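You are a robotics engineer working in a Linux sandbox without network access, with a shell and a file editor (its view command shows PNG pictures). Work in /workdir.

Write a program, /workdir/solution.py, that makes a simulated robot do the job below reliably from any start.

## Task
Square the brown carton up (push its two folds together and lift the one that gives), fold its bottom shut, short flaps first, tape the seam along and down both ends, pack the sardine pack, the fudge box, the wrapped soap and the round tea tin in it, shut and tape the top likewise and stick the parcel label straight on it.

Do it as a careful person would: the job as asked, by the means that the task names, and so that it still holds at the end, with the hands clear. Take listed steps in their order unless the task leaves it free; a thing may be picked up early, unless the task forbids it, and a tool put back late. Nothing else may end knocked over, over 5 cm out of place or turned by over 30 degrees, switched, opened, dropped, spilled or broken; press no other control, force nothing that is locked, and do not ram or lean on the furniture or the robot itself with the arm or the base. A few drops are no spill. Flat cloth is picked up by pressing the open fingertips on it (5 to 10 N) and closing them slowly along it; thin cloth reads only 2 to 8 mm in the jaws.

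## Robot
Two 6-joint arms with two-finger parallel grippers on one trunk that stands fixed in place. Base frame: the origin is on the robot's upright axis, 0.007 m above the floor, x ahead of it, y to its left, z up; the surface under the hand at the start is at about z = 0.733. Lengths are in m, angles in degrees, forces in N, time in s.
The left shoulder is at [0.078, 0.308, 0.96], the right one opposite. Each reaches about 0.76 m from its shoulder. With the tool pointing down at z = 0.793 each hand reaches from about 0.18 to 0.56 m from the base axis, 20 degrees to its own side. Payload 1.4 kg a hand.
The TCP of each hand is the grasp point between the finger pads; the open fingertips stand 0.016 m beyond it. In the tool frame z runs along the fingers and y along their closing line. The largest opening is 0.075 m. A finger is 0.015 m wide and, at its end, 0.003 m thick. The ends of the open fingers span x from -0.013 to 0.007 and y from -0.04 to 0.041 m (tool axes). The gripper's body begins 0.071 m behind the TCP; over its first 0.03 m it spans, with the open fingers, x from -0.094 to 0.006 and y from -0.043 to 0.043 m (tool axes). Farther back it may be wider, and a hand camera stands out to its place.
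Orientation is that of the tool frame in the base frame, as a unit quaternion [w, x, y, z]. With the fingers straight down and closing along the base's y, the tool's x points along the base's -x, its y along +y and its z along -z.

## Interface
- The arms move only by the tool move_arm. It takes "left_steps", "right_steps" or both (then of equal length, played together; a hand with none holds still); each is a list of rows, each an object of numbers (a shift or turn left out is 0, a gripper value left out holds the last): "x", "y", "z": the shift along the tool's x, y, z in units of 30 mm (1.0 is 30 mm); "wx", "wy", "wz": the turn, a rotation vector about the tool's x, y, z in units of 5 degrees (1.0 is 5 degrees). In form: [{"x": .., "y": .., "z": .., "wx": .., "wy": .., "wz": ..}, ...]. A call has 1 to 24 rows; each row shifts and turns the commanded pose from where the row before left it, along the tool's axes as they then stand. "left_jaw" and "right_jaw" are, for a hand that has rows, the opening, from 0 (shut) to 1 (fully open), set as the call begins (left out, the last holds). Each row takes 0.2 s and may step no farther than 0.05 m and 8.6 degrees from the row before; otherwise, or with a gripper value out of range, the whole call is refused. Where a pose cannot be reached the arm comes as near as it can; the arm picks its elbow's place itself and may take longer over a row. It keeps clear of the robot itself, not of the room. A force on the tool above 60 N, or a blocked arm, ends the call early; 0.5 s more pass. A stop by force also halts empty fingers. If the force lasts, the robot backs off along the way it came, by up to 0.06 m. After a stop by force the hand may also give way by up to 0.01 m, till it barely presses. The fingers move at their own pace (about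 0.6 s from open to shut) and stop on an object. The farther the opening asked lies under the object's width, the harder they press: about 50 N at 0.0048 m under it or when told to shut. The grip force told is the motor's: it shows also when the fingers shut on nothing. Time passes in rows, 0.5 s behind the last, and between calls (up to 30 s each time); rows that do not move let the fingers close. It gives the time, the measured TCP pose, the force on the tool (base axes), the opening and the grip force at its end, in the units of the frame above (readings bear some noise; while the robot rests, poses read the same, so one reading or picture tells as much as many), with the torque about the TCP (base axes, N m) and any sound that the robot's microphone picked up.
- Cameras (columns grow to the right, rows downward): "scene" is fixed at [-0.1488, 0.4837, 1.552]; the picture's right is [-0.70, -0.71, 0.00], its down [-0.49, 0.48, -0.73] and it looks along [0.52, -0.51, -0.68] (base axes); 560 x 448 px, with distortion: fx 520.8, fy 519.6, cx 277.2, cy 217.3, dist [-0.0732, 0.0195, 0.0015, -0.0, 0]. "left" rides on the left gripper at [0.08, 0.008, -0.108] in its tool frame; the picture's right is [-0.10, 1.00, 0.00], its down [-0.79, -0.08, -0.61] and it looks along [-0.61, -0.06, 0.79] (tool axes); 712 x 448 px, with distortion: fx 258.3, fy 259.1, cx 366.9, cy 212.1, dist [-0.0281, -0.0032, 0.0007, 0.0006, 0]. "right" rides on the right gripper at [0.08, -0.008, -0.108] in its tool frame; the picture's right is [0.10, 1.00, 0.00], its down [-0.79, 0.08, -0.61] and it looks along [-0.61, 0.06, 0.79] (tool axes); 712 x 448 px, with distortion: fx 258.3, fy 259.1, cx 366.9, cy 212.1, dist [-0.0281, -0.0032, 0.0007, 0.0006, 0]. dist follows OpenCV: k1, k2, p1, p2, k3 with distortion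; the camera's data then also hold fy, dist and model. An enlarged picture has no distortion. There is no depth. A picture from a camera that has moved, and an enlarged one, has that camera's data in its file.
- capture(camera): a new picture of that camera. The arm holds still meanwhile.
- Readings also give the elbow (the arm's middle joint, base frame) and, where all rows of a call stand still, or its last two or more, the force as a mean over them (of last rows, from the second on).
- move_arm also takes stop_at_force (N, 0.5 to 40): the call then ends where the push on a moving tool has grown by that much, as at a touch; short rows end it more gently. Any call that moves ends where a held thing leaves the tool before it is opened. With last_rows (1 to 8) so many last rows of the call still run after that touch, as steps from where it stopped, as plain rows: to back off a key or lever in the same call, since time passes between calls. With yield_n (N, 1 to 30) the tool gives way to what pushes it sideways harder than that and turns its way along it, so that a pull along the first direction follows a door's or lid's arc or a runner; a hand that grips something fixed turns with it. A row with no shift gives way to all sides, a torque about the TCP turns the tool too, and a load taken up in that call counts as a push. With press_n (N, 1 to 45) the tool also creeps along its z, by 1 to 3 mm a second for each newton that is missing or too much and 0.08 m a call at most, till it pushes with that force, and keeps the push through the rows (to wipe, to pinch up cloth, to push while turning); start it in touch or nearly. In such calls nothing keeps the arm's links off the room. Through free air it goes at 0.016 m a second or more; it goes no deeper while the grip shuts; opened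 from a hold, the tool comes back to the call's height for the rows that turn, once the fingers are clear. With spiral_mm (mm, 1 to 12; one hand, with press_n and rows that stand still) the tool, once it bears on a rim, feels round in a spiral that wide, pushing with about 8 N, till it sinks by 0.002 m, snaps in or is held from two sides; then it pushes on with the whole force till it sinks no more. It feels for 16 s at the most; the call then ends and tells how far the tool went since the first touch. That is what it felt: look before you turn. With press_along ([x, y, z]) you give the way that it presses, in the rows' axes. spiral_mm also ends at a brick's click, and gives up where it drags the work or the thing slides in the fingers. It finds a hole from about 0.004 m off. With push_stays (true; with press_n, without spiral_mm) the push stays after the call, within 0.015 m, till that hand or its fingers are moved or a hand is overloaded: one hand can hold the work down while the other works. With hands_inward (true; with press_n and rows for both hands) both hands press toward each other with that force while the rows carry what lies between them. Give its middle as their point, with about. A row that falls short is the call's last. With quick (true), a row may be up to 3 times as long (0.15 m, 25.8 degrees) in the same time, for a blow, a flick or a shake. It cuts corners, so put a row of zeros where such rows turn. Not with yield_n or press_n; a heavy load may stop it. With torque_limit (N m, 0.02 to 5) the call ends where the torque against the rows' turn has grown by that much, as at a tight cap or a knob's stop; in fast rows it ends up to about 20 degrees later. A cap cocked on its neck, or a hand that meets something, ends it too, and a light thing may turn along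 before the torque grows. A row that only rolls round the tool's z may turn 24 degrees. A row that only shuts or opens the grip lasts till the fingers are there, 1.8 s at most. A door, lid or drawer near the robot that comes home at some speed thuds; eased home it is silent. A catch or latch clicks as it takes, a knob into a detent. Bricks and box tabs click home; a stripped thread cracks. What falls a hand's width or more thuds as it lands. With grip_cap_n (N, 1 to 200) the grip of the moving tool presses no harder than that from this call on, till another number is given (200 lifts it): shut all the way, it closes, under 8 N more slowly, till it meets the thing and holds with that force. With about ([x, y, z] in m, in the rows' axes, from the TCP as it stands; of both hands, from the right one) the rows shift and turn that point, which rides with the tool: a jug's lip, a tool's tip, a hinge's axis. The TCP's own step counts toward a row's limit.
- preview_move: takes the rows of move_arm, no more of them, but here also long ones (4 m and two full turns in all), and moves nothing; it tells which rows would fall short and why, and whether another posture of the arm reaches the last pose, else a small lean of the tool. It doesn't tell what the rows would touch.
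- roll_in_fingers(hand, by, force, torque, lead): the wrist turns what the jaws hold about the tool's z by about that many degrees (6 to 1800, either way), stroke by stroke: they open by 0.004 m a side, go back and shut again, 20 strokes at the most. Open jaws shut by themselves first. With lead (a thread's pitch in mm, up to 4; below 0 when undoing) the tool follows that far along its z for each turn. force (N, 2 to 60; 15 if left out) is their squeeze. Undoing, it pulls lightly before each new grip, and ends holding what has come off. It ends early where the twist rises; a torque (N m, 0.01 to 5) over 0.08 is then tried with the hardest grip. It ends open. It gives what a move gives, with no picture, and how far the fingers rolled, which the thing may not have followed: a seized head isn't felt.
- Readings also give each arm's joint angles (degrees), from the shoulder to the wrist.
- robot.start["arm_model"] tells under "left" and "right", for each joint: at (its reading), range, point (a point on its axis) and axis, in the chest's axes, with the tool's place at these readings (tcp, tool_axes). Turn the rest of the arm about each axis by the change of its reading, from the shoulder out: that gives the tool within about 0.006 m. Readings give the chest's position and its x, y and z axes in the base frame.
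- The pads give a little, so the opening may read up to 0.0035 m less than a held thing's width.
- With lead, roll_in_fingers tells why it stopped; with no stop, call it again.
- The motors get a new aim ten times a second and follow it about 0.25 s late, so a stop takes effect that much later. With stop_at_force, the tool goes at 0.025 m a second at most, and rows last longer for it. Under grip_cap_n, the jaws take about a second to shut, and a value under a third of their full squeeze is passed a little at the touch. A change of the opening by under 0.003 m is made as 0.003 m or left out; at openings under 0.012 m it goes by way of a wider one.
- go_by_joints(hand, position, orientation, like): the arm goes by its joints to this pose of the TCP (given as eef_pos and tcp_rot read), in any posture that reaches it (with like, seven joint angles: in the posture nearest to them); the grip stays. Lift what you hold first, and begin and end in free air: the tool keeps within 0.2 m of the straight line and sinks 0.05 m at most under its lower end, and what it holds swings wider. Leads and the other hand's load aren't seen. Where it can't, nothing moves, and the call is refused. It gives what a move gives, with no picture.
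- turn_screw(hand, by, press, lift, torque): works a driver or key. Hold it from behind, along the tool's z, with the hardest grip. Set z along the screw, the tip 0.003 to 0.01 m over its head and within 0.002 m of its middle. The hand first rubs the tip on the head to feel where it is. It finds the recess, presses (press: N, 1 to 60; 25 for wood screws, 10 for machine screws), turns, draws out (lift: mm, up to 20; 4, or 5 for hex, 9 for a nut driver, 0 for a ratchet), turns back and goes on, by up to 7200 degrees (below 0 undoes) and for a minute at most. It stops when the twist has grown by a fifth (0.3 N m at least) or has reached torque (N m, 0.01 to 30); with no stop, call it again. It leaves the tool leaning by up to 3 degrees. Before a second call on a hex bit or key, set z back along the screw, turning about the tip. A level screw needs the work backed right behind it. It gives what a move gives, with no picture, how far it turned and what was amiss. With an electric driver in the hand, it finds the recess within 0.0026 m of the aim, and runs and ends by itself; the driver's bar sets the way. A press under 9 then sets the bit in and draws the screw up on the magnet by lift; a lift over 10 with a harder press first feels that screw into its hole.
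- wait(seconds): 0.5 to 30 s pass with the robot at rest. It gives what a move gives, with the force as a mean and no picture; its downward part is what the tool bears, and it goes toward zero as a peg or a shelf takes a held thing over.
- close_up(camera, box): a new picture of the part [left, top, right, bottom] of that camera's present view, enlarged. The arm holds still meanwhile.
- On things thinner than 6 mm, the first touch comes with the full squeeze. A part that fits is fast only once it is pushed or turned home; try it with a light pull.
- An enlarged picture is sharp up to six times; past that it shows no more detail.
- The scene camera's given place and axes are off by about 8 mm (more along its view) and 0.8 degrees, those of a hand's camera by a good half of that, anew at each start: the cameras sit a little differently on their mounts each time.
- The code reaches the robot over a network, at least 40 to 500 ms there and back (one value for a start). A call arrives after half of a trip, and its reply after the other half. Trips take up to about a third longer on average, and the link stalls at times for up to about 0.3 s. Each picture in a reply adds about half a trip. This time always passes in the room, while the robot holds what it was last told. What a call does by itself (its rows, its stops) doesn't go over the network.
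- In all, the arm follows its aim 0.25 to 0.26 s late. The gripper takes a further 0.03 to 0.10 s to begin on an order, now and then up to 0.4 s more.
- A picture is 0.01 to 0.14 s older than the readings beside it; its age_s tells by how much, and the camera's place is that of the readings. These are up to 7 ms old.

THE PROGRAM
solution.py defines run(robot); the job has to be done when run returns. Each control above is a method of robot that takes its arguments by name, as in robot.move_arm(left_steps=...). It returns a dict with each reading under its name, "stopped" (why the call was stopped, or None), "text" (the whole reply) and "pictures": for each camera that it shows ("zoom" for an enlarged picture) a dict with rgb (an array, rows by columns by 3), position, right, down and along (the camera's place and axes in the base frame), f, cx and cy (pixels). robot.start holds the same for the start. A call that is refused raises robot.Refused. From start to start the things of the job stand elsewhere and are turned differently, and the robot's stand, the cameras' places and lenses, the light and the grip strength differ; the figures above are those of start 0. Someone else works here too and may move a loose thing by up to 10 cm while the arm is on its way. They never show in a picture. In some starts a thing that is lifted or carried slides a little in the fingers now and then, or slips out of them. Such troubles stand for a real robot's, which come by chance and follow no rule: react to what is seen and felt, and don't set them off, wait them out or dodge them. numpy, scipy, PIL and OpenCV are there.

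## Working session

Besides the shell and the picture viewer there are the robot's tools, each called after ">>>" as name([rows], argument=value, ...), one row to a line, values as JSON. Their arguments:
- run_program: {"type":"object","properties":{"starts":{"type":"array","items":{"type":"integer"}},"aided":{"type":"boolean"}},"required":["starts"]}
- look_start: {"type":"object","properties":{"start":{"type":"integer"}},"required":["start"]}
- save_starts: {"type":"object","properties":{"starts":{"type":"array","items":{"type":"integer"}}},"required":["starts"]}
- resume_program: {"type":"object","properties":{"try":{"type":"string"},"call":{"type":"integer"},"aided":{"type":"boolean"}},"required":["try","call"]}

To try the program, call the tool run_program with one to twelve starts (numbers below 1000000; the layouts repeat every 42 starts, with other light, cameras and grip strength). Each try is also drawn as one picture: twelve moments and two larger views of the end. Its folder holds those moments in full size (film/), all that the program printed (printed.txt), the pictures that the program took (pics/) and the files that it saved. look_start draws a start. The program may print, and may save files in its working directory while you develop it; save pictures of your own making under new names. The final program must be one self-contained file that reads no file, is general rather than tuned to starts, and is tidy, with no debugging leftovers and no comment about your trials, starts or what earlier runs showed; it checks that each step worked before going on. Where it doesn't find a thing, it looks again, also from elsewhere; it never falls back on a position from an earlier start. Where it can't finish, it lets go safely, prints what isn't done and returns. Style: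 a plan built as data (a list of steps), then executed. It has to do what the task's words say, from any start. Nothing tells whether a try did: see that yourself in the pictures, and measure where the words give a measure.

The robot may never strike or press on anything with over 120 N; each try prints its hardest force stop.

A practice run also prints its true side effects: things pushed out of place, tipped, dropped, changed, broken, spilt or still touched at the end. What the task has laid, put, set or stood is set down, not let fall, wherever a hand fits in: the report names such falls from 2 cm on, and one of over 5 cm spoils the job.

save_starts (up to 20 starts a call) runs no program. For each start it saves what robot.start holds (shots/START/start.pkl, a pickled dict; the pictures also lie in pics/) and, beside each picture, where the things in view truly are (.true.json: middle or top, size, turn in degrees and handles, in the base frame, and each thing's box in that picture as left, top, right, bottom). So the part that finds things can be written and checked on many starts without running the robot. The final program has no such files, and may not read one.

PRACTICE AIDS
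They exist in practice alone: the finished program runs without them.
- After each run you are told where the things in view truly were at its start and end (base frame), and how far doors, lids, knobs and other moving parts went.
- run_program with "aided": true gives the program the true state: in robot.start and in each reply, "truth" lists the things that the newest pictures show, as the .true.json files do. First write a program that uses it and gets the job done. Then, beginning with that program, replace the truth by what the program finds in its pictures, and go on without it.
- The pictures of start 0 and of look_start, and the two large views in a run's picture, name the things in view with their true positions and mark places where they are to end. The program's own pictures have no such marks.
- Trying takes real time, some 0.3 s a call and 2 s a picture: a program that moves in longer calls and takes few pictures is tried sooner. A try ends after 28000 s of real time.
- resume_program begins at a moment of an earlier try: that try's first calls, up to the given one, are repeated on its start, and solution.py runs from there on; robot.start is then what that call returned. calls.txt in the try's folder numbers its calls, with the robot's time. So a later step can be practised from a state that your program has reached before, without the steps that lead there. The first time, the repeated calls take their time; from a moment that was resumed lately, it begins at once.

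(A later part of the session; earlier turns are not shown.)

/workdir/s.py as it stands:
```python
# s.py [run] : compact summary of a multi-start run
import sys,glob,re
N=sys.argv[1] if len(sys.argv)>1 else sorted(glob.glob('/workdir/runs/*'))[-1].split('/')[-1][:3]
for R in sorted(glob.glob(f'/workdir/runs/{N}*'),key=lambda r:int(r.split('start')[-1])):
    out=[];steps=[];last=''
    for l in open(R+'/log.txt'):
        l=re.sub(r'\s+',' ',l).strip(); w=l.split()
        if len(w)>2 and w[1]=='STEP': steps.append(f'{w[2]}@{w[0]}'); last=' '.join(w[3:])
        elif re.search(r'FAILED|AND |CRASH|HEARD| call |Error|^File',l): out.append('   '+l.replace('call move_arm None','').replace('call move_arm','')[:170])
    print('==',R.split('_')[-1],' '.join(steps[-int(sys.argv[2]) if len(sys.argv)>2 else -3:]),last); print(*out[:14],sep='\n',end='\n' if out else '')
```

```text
truly, parts that move: brown carton front bottom flap turns from 90 (shut) to 0 (open) degrees: 0 at the start, -7.1 to 90.3 on the way, 90 at the end; brown carton left wall turns from 90 (shut) to 0 (open) degrees: 2 at the start, 2 to 135 on the way, 89.9 at the end; brown carton left bottom flap turns from 90 (shut) to 0 (open) degrees: 0 at the start, -2.8 to 140.5 on the way, 89.7 at the end; brown carton back wall turns from 90 (shut) to 0 (open) degrees: 178 at the start, 45 to 178 on the way, 90.1 at the end; brown carton back bottom flap turns from 90 (shut) to 0 (open) degrees: 0 at the start, -18.7 to 90.3 on the way, 90 at the end; brown carton front top flap turns from 90 (shut) to 0 (open) degrees: 0 at the start, -5.2 to 90.3 on the way, 90.2 at the end; brown carton left top flap turns from 90 (shut) to 0 (open) degrees: 0 at the start, -1.2 to 120.5 on the way, 89.9 at the end; brown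 carton back top flap turns from 90 (shut) to 0 (open) degrees: 0 at the start, -0.7 to 90.3 on the way, 90.1 at the end
Could not pack the sardine pack: a pose was out of reach.

start 77: the program ran to its end; ended at 2443 s after 1497 calls; force stops 0; side effects: none; picture: runs/128_start77/film.png
truly, at the start (base frame, m): brown carton middle [0.473, -0.244, 0.752], turned -99.0 degrees; sardine pack middle [0.438, 0.149, 0.763], turned -29.0 degrees; brown carton inside top [0.429, -0.238, 0.838], turned -99.0 degrees; fudge box middle [0.612, 0.124, 0.767], turned -19.0 degrees; wrapped soap middle [0.528, -0.022, 0.764], turned -83.0 degrees; round tea tin middle [0.437, -0.005, 0.768], turned -5.0 degrees; parcel label middle [0.636, -0.006, 0.825], turned -99.0 degrees; brown carton left bottom flap middle [0.389, -0.196, 0.758], turned to 0.0 degrees (shut 90.0, open 0.0); brown carton front bottom flap middle [0.38, -0.23, 0.752], turned to 0.0 degrees (shut 90.0, open 0.0); brown carton left wall middle [0.478, -0.21, 0.758], turned to 2.0 degrees (shut 90.0, open 0.0); brown carton back bottom flap middle [0.355, -0.398, 0.761], turned to 0.0 degrees (shut 90.0, open 0.0); brown carton left top flap middle [0.567, -0.223, 0.758], turned to 0.0 degrees (shut 90.0, open 0.0); brown carton back wall middle [0.447, -0.412, 0.761], turned to 178.0 degrees (shut 90.0, open 0.0); brown carton front top flap middle [0.566, -0.259, 0.752], turned to 0.0 degrees (shut 90.0, open 0.0); brown carton back top flap middle [0.54, -0.427, 0.761], turned to 0.0 degrees (shut 90.0, open 0.0); label feeder middle [0.661, -0.01, 0.787], turned -99.0 degrees
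truly, at the end (base frame, m): brown carton middle [0.561, -0.172, 0.802], turned -63.0 degrees; parcel label middle [0.486, -0.224, 0.855], turned -153.0 degrees; brown carton back top flap middle [0.448, -0.237, 0.853], turned to 90.1 degrees (shut 90.0, open 0.0); brown carton back wall middle [0.409, -0.257, 0.802], turned to 92.3 degrees (shut 90.0, open 0.0); brown carton right top flap middle [0.519, -0.285, 0.849], turned to 89.8 degrees (shut 90.0, open 0.0); brown carton left top flap middle [0.451, -0.144, 0.849], turned to 89.8 degrees (shut 90.0, open 0.0); brown carton left wall middle [0.43, -0.106, 0.802], turned to 87.7 degrees (shut 90.0, open 0.0); brown carton right wall middle [0.54, -0.323, 0.802], turned to 87.7 degrees (shut 90.0, open 0.0); brown carton front top flap middle [0.522, -0.192, 0.853], turned to 90.0 degrees (shut 90.0, open 0.0); blue tape gun middle [0.423, -0.696, 0.779], turned 13.0 degrees; label feeder middle [0.661, -0.01, 0.787], turned -99.0 degrees
truly, parts that move: brown carton left bottom flap turns from 90 (shut) to 0 (open) degrees: 0 at the start, -1.8 to 135.9 on the way, 89.7 at the end; brown carton front bottom flap turns from 90 (shut) to 0 (open) degrees: 0 at the start, -7.3 to 90.3 on the way, 90 at the end; brown carton left wall turns from 90 (shut) to 0 (open) degrees: 2 at the start, 2 to 135 on the way, 87.7 at the end; brown carton back bottom flap turns from 90 (shut) to 0 (open) degrees: 0 at the start, -7.9 to 90.3 on the way, 90 at the end; brown carton left top flap turns from 90 (shut) to 0 (open) degrees: 0 at the start, -0.3 to 123.3 on the way, 89.8 at the end; brown carton back wall turns from 90 (shut) to 0 (open) degrees: 178 at the start, 45 to 178 on the way, 92.3 at the end; brown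 carton front top flap turns from 90 (shut) to 0 (open) degrees: 0 at the start, -0.3 to 90.3 on the way, 90 at the end; brown carton back top flap turns from 90 (shut) to 0 (open) degrees: 0 at the start, -1.5 to 90.3 on the way, 90.1 at the end
Could not lay the flat carton handy: stopped in row 4 (left hand): the held thing left the tool; the commanded pose is now the measured one.
Could not pack the fudge box: stopped in row 6 (left hand): the held thing left the tool; the commanded pose is now the measured one.

start 43: the program ran to its end; ended at 2001 s after 1277 calls; force stops 0; side effects: none; picture: runs/128_start43/film.png
truly, at the start (base frame, m): brown carton middle [0.404, -0.28, 0.744], turned -116.0 degrees; sardine pack middle [0.44, 0.077, 0.756], turned -23.0 degrees; brown carton inside top [0.364, -0.26, 0.83], turned -116.0 degrees; fudge box middle [0.346, 0.187, 0.761], turned 84.0 degrees; wrapped soap middle [0.427, -0.027, 0.756], turned -56.0 degrees; round tea tin middle [0.299, -0.038, 0.761], turned 50.0 degrees; parcel label middle [0.562, 0.005, 0.817], turned -112.0 degrees; brown carton left bottom flap middle [0.339, -0.208, 0.751], turned to 0.0 degrees (shut 90.0, open 0.0); brown carton front bottom flap middle [0.32, -0.238, 0.744], turned to 0.0 degrees (shut 90.0, open 0.0); brown carton left wall middle [0.42, -0.248, 0.751], turned to 2.0 degrees (shut 90.0, open 0.0); brown carton back bottom flap middle [0.245, -0.391, 0.754], turned to 0.0 degrees (shut 90.0, open 0.0); brown carton left top flap middle [0.5, -0.288, 0.751], turned to 0.0 degrees (shut 90.0, open 0.0); brown carton front top flap middle [0.488, -0.321, 0.744], turned to 0.0 degrees (shut 90.0, open 0.0); brown carton back wall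 middle [0.329, -0.432, 0.754], turned to 178.0 degrees (shut 90.0, open 0.0); brown carton back top flap middle [0.413, -0.474, 0.754], turned to 0.0 degrees (shut 90.0, open 0.0); label feeder middle [0.586, -0.005, 0.779], turned -112.0 degrees
truly, at the end (base frame, m): brown carton middle [0.481, -0.152, 0.794], turned -51.0 degrees; parcel label middle [0.415, -0.213, 0.847], turned -141.0 degrees; brown carton back top flap middle [0.38, -0.235, 0.845], turned to 90.2 degrees (shut 90.0, open 0.0); brown carton back wall middle [0.347, -0.262, 0.794], turned to 90.1 degrees (shut 90.0, open 0.0); brown carton right top flap middle [0.464, -0.268, 0.841], turned to 90.0 degrees (shut 90.0, open 0.0); brown carton left wall middle [0.336, -0.113, 0.794], turned to 89.9 degrees (shut 90.0, open 0.0); brown carton left top flap middle [0.364, -0.146, 0.841], turned to 90.0 degrees (shut 90.0, open 0.0); brown carton right wall middle [0.491, -0.301, 0.794], turned to 89.9 degrees (shut 90.0, open 0.0); brown carton front top flap middle [0.448, -0.179, 0.845], turned to 90.2 degrees (shut 90.0, open 0.0); blue tape gun middle [0.287, -0.656, 0.771], turned 11.0 degrees; label feeder middle [0.586, -0.005, 0.779], turned -112.0 degrees
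truly, parts that move: brown carton left bottom flap turns from 90 (shut) to 0 (open) degrees: 0 at the start, -2.7 to 134.6 on the way, 89.7 at the end; brown carton front bottom flap turns from 90 (shut) to 0 (open) degrees: 0 at the start, -2.1 to 90.3 on the way, 90 at the end; brown carton left wall turns from 90 (shut) to 0 (open) degrees: 2 at the start, 2 to 135 on the way, 89.9 at the end; brown carton back bottom flap turns from 90 (shut) to 0 (open) degrees: 0 at the start, -8.2 to 90.3 on the way, 90 at the end; brown carton left top flap turns from 90 (shut) to 0 (open) degrees: 0 at the start, -1.1 to 121.3 on the way, 90 at the end; brown carton front top flap turns from 90 (shut) to 0 (open) degrees: 0 at the start, -2.6 to 90.3 on the way, 90.2 at the end; brown carton back wall turns from 90 (shut) to 0 (open) degrees: 178 at the start, 45 to 178 on the way, 90.1 at the end; brown carton back top flap turns from 90 (shut) to 0 (open) degrees: 0 at the start, -0.2 to 90.3 on the way, 90.2 at the end

start 45: the program ran to its end; ended at 2749 s after 1575 calls; force stops 0; side effects: none; picture: runs/128_start45/film.png
truly, at the start (base frame, m): brown carton middle [0.308, -0.283, 0.743], turned -82.0 degrees; sardine pack middle [0.36, 0.131, 0.754], turned 136.0 degrees; brown carton inside top [0.264, -0.289, 0.83], turned -82.0 degrees; fudge box middle [0.373, -0.08, 0.759], turned -121.0 degrees; wrapped soap middle [0.287, -0.016, 0.755], turned 72.0 degrees; round tea tin middle [0.508, 0.089, 0.76], turned -80.0 degrees; parcel label middle [0.537, -0.078, 0.816], turned -112.0 degrees; brown carton left bottom flap middle [0.214, -0.26, 0.75], turned to 0.0 degrees (shut 90.0, open 0.0); brown carton front bottom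 flap middle [0.215, -0.295, 0.743], turned to 0.0 degrees (shut 90.0, open 0.0); brown carton left wall middle [0.303, -0.248, 0.75], turned to 2.0 degrees (shut 90.0, open 0.0); brown carton back bottom flap middle [0.238, -0.464, 0.753], turned to 0.0 degrees (shut 90.0, open 0.0); brown carton left top flap middle [0.392, -0.236, 0.75], turned to 0.0 degrees (shut 90.0, open 0.0); brown carton back wall middle [0.331, -0.451, 0.753], turned to 178.0 degrees (shut 90.0, open 0.0); brown carton front top flap middle [0.401, -0.27, 0.743], turned to 0.0 degrees (shut 90.0, open 0.0); brown carton back top flap middle [0.424, -0.438, 0.753], turned to 0.0 degrees (shut 90.0, open 0.0); label feeder middle [0.561, -0.087, 0.779], turned -112.0 degrees
truly, at the end (base frame, m): brown carton middle [0.447, -0.16, 0.793], turned -50.0 degrees; parcel label middle [0.382, -0.216, 0.846], turned -140.0 degrees; brown carton back top flap middle [0.347, -0.244, 0.844], turned to 90.2 degrees (shut 90.0, open 0.0); brown carton back wall middle [0.314, -0.271, 0.793], turned to 90.3 degrees (shut 90.0, open 0.0); brown carton right top flap middle [0.431, -0.276, 0.84], turned to 89.9 degrees (shut 90.0, open 0.0); brown carton right wall middle [0.458, -0.309, 0.793], turned to 89.7 degrees (shut 90.0, open 0.0); brown carton front top flap middle [0.414, -0.187, 0.844], turned to 90.2 degrees (shut 90.0, open 0.0); brown carton left top flap middle [0.33, -0.155, 0.84], turned to 89.9 degrees (shut 90.0, open 0.0); brown carton left wall middle [0.303, -0.122, 0.793], turned to 89.7 degrees (shut 90.0, open 0.0); label feeder middle [0.561, -0.087, 0.779], turned -112.0 degrees; carton leaflet middle [0.693, -0.417, 0.874], turned -94.0 degrees; blue tape gun middle [0.358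, -0.762, 0.77], turned 6.0 degrees
truly, parts that move: brown carton left bottom flap turns from 90 (shut) to 0 (open) degrees: 0 at the start, -0.9 to 132.8 on the way, 89.7 at the end; brown carton front bottom flap turns from 90 (shut) to 0 (open) degrees: 0 at the start, -5.8 to 90.3 on the way, 90 at the end; brown carton left wall turns from 90 (shut) to 0 (open) degrees: 2 at the start, 2 to 135 on the way, 89.7 at the end; brown carton back bottom flap turns from 90 (shut) to 0 (open) degrees: 0 at the start, -9.8 to 90.3 on the way, 90 at the end; brown carton left top flap turns from 90 (shut) to 0 (open) degrees: 0 at the start, -1.3 to 122.9 on the way, 89.9 at the end; brown carton back wall turns from 90 (shut) to 0 (open) degrees: 178 at the start, 45 to 178 on the way, 90.3 at the end; brown carton front top flap turns from 90 (shut) to 0 (open) degrees: 0 at the start, -1.2 to 90.3 on the way, 90.2 at the end; brown carton back top flap turns from 90 (shut) to 0 (open) degrees: 0 at the start, -4.8 to 90.3 on the way, 90.2 at the end
Could not square the carton: the right hand was held up.
  And the right hand was held up.
Could not square the carton: the carton was moved.
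Could not tape the bottom: the tape gun's roller left its way.
```

```bash
cd /workdir; python3 s.py 128 | cut -c1-260; wc -l p/*.py; ls runs | wc -l; find runs -type f | wc -l
```

```text
== start43 25@1163 26@1201 27@1275 press_label | sim 1996 wall 3659 cpu 227
== start45 25@1452 26@1498 27@1573 press_label | sim 2742 wall 4663 cpu 330
   282 FAILED square the right hand was held up (square:427 let_go:338 step_back:167 lookout:209 go:177 play:169)
   294 AND the right hand was held up
   317 FAILED square the carton was moved (square:421 pinch:315 check_still:161)
   671 FAILED tape the tape gun's roller left its way (tape:130 lay_tape:98 roll:91)
== start62 25@1349 26@1387 27@1461 press_label | sim 2065 wall 3711 cpu 275
   766  (left hand out of reach, approached as far as the arm can: row 23 (row 23: the arm would meet the robot's body; short by 0.003 m and 2.0 degrees))
   767 FAILED pack a pose was out of reach (pack:81 bring_near:65 shift_aside:178 take:116 make_way:114 lookout:209 go:177 play:165)
== start63 25@2029 26@2069 27@2145 press_label | sim 3612 wall 6481 cpu 459
   258  stopped in row 1 (right hand): the held thing left the tool; the commanded pose is now the measured one ()
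   677 FAILED tape the tape gun's roller left its way (tape:140 lay_tape:105 roll:91)
   782 FAILED tape the left hand lacks reach or room (tape:135 come_to:182)
   868 FAILED tape the left hand lacks reach or room (tape:135 come_to:182)
   1045 FAILED tape the tape gun's roller left its way (tape:140 lay_tape:105 roll:91)
   1328  (the right forearm leant on something, up to 5 N)
   1871 FAILED tape the tape did not stick all along (tape:146)
== start64 25@1200 26@1237 27@1312 press_label | sim 1740 wall 3330 cpu 236
   597  (left hand out of reach, approached as far as the arm can: row 17 (row 17: the arm would meet the robot's body; short by 0.006 m and 4.0 degrees))
   598 FAILED pack a pose was out of reach (pack:82 take:116 make_way:114 lookout:209 go:177 play:165)
== start65 25@1285 26@1324 27@1400 press_label | sim 1998 wall 3619 cpu 243
== start66 3@501 2@545 3@548 lay_handy | sim 843 wall 1376 cpu 254
   291  (left hand out of reach, approached as far as the arm can: row 9 (row 9: the arm would meet the robot's body; short by 0.006 m and 2.0 degrees))
   292 FAILED open_up a pose was out of reach (open_up:380 stand:364 pinch:314 come_to:184 go:177 play:165)
   348  (left hand out of reach, approached as far as the arm can: row 10 (row 10: the arm would meet the robot's body; short by 0.003 m and 1.0 degrees))
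   349 FAILED open_up a pose was out of reach (open_up:380 stand:364 pinch:314 come_to:184 go:177 play:165)
   422 FAILED open_up the left hand was held up (open_up:380 stand:370 take_through:328 move:182 play:169)
   448 AND the carton is not as it should be
   470 FAILED open_up the carton is not as it should be (open_up:376 watch:148)
   495 AND the carton is not as it should be
   517 FAILED open_up the carton is not as it should be (open_up:376 watch:148)
   542 AND the carton is not as it should be
   564 FAILED open_up the carton is not as it should be (open_up:376 watch:148)
   589 AND the carton is not as it should be
== start68 3@288 2@321 3@324 lay_handy | sim 474 wall 613 cpu 73
   137 FAILED open_up a fingertip met something above the table (open_up:378 break_open:237 seat_tips:218 feel_table:109)
   200 FAILED open_up a fingertip met something above the table (open_up:378 break_open:237 seat_tips:218 feel_table:109)
   234 FAILED open_up a fingertip met something above the table (open_up:378 break_open:237 seat_tips:218 feel_table:109)
   268 FAILED open_up a fingertip met something above the table (open_up:378 break_open:237 seat_tips:218 feel_table:109)
   304 FAILED open_up a fingertip met something above the table (open_up:378 break_open:237 seat_tips:218 feel_table:109)
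   339 FAILED open_up a fingertip met something above the table (open_up:378 break_open:237 seat_tips:218 feel_table:109)
== start69 25@1425 26@1464 27@1539 press_label | sim 2033 wall 3879 cpu 285
   592 FAILED tape the tape gun's roller left its way (tape:140 lay_tape:105 roll:91)
== start77 25@1381 26@1419 27@1495 press_label | sim 2437 wall 4183 cpu 261
   68  stopped in row 4 (left hand): the held thing left the tool; the commanded pose is now the measured one ()
   68 FAILED lay_handy stopped in row 4 (left hand): the held thing left the tool; the commanded pose is now the measured one (lay_handy:177 make_room:188 shift_aside:179 pu
   792  stopped in row 6 (left hand): the held thing left the tool; the commanded pose is now the measured one ()
   792 FAILED pack stopped in row 6 (left hand): the held thing left the tool; the commanded pose is now the measured one (pack:81 bring_near:65 shift_aside:179 put:140 come
   1024  (the right forearm leant on something, up to 5 N)
   1025 call wait None (the right forearm leant on something, up to 4 N)
   1027  (the right forearm leant on something, up to 4 N)
== start78 25@1433 26@1472 27@1548 press_label | sim 2732 wall 4612 cpu 304
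   675 HEARD (crack)
   870  stopped in row 6 (right hand): the held thing left the tool; the commanded pose is now the measured one ()
   870 FAILED pack stopped in row 6 (right hand): the held thing left the tool; the commanded pose is now the measured one (pack:82 take:127 move:182 play:159)
   941 FAILED pack the tea tin did not get down to its place (pack:91 put:149)
== start109 13@846 14@898 15@947 pack | sim 1575 wall 2496 cpu 223
   101 HEARD (thud)
   125 FAILED lay_handy the wrapped soap is nowhere in sight (lay_handy:177 make_room:188 shift_aside:180 close_look:44 hunt:141)
   984 FAILED pack the wrapped soap is nowhere in sight (pack:82 take:118 close_look:44 hunt:141)
   1030 FAILED pack the wrapped soap is nowhere in sight (pack:76 hunt:141)
   1076 FAILED pack the wrapped soap is nowhere in sight (pack:76 hunt:141)
   1122 FAILED pack the wrapped soap is nowhere in sight (pack:76 hunt:141)
   1168 FAILED pack the wrapped soap is nowhere in sight (pack:76 hunt:141)
   1214 FAILED pack the wrapped soap is nowhere in sight (pack:76 hunt:141)
   142 p/arms.py
   237 p/closer.py
   429 p/former.py
   119 p/geometry.py
   155 p/gunner.py
   185 p/handler.py
    86 p/harness.py
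   129 p/job.py
   128 p/labeller.py
   126 p/models.py
   188 p/mover.py
    97 p/packer.py
   209 p/planner.py
   242 p/rig.py
   250 p/sight.py
   142 p/survey.py
   146 p/taper.py
    19 p/trace_dev.py
   114 p/turner.py
  3143 total
275
55055
```

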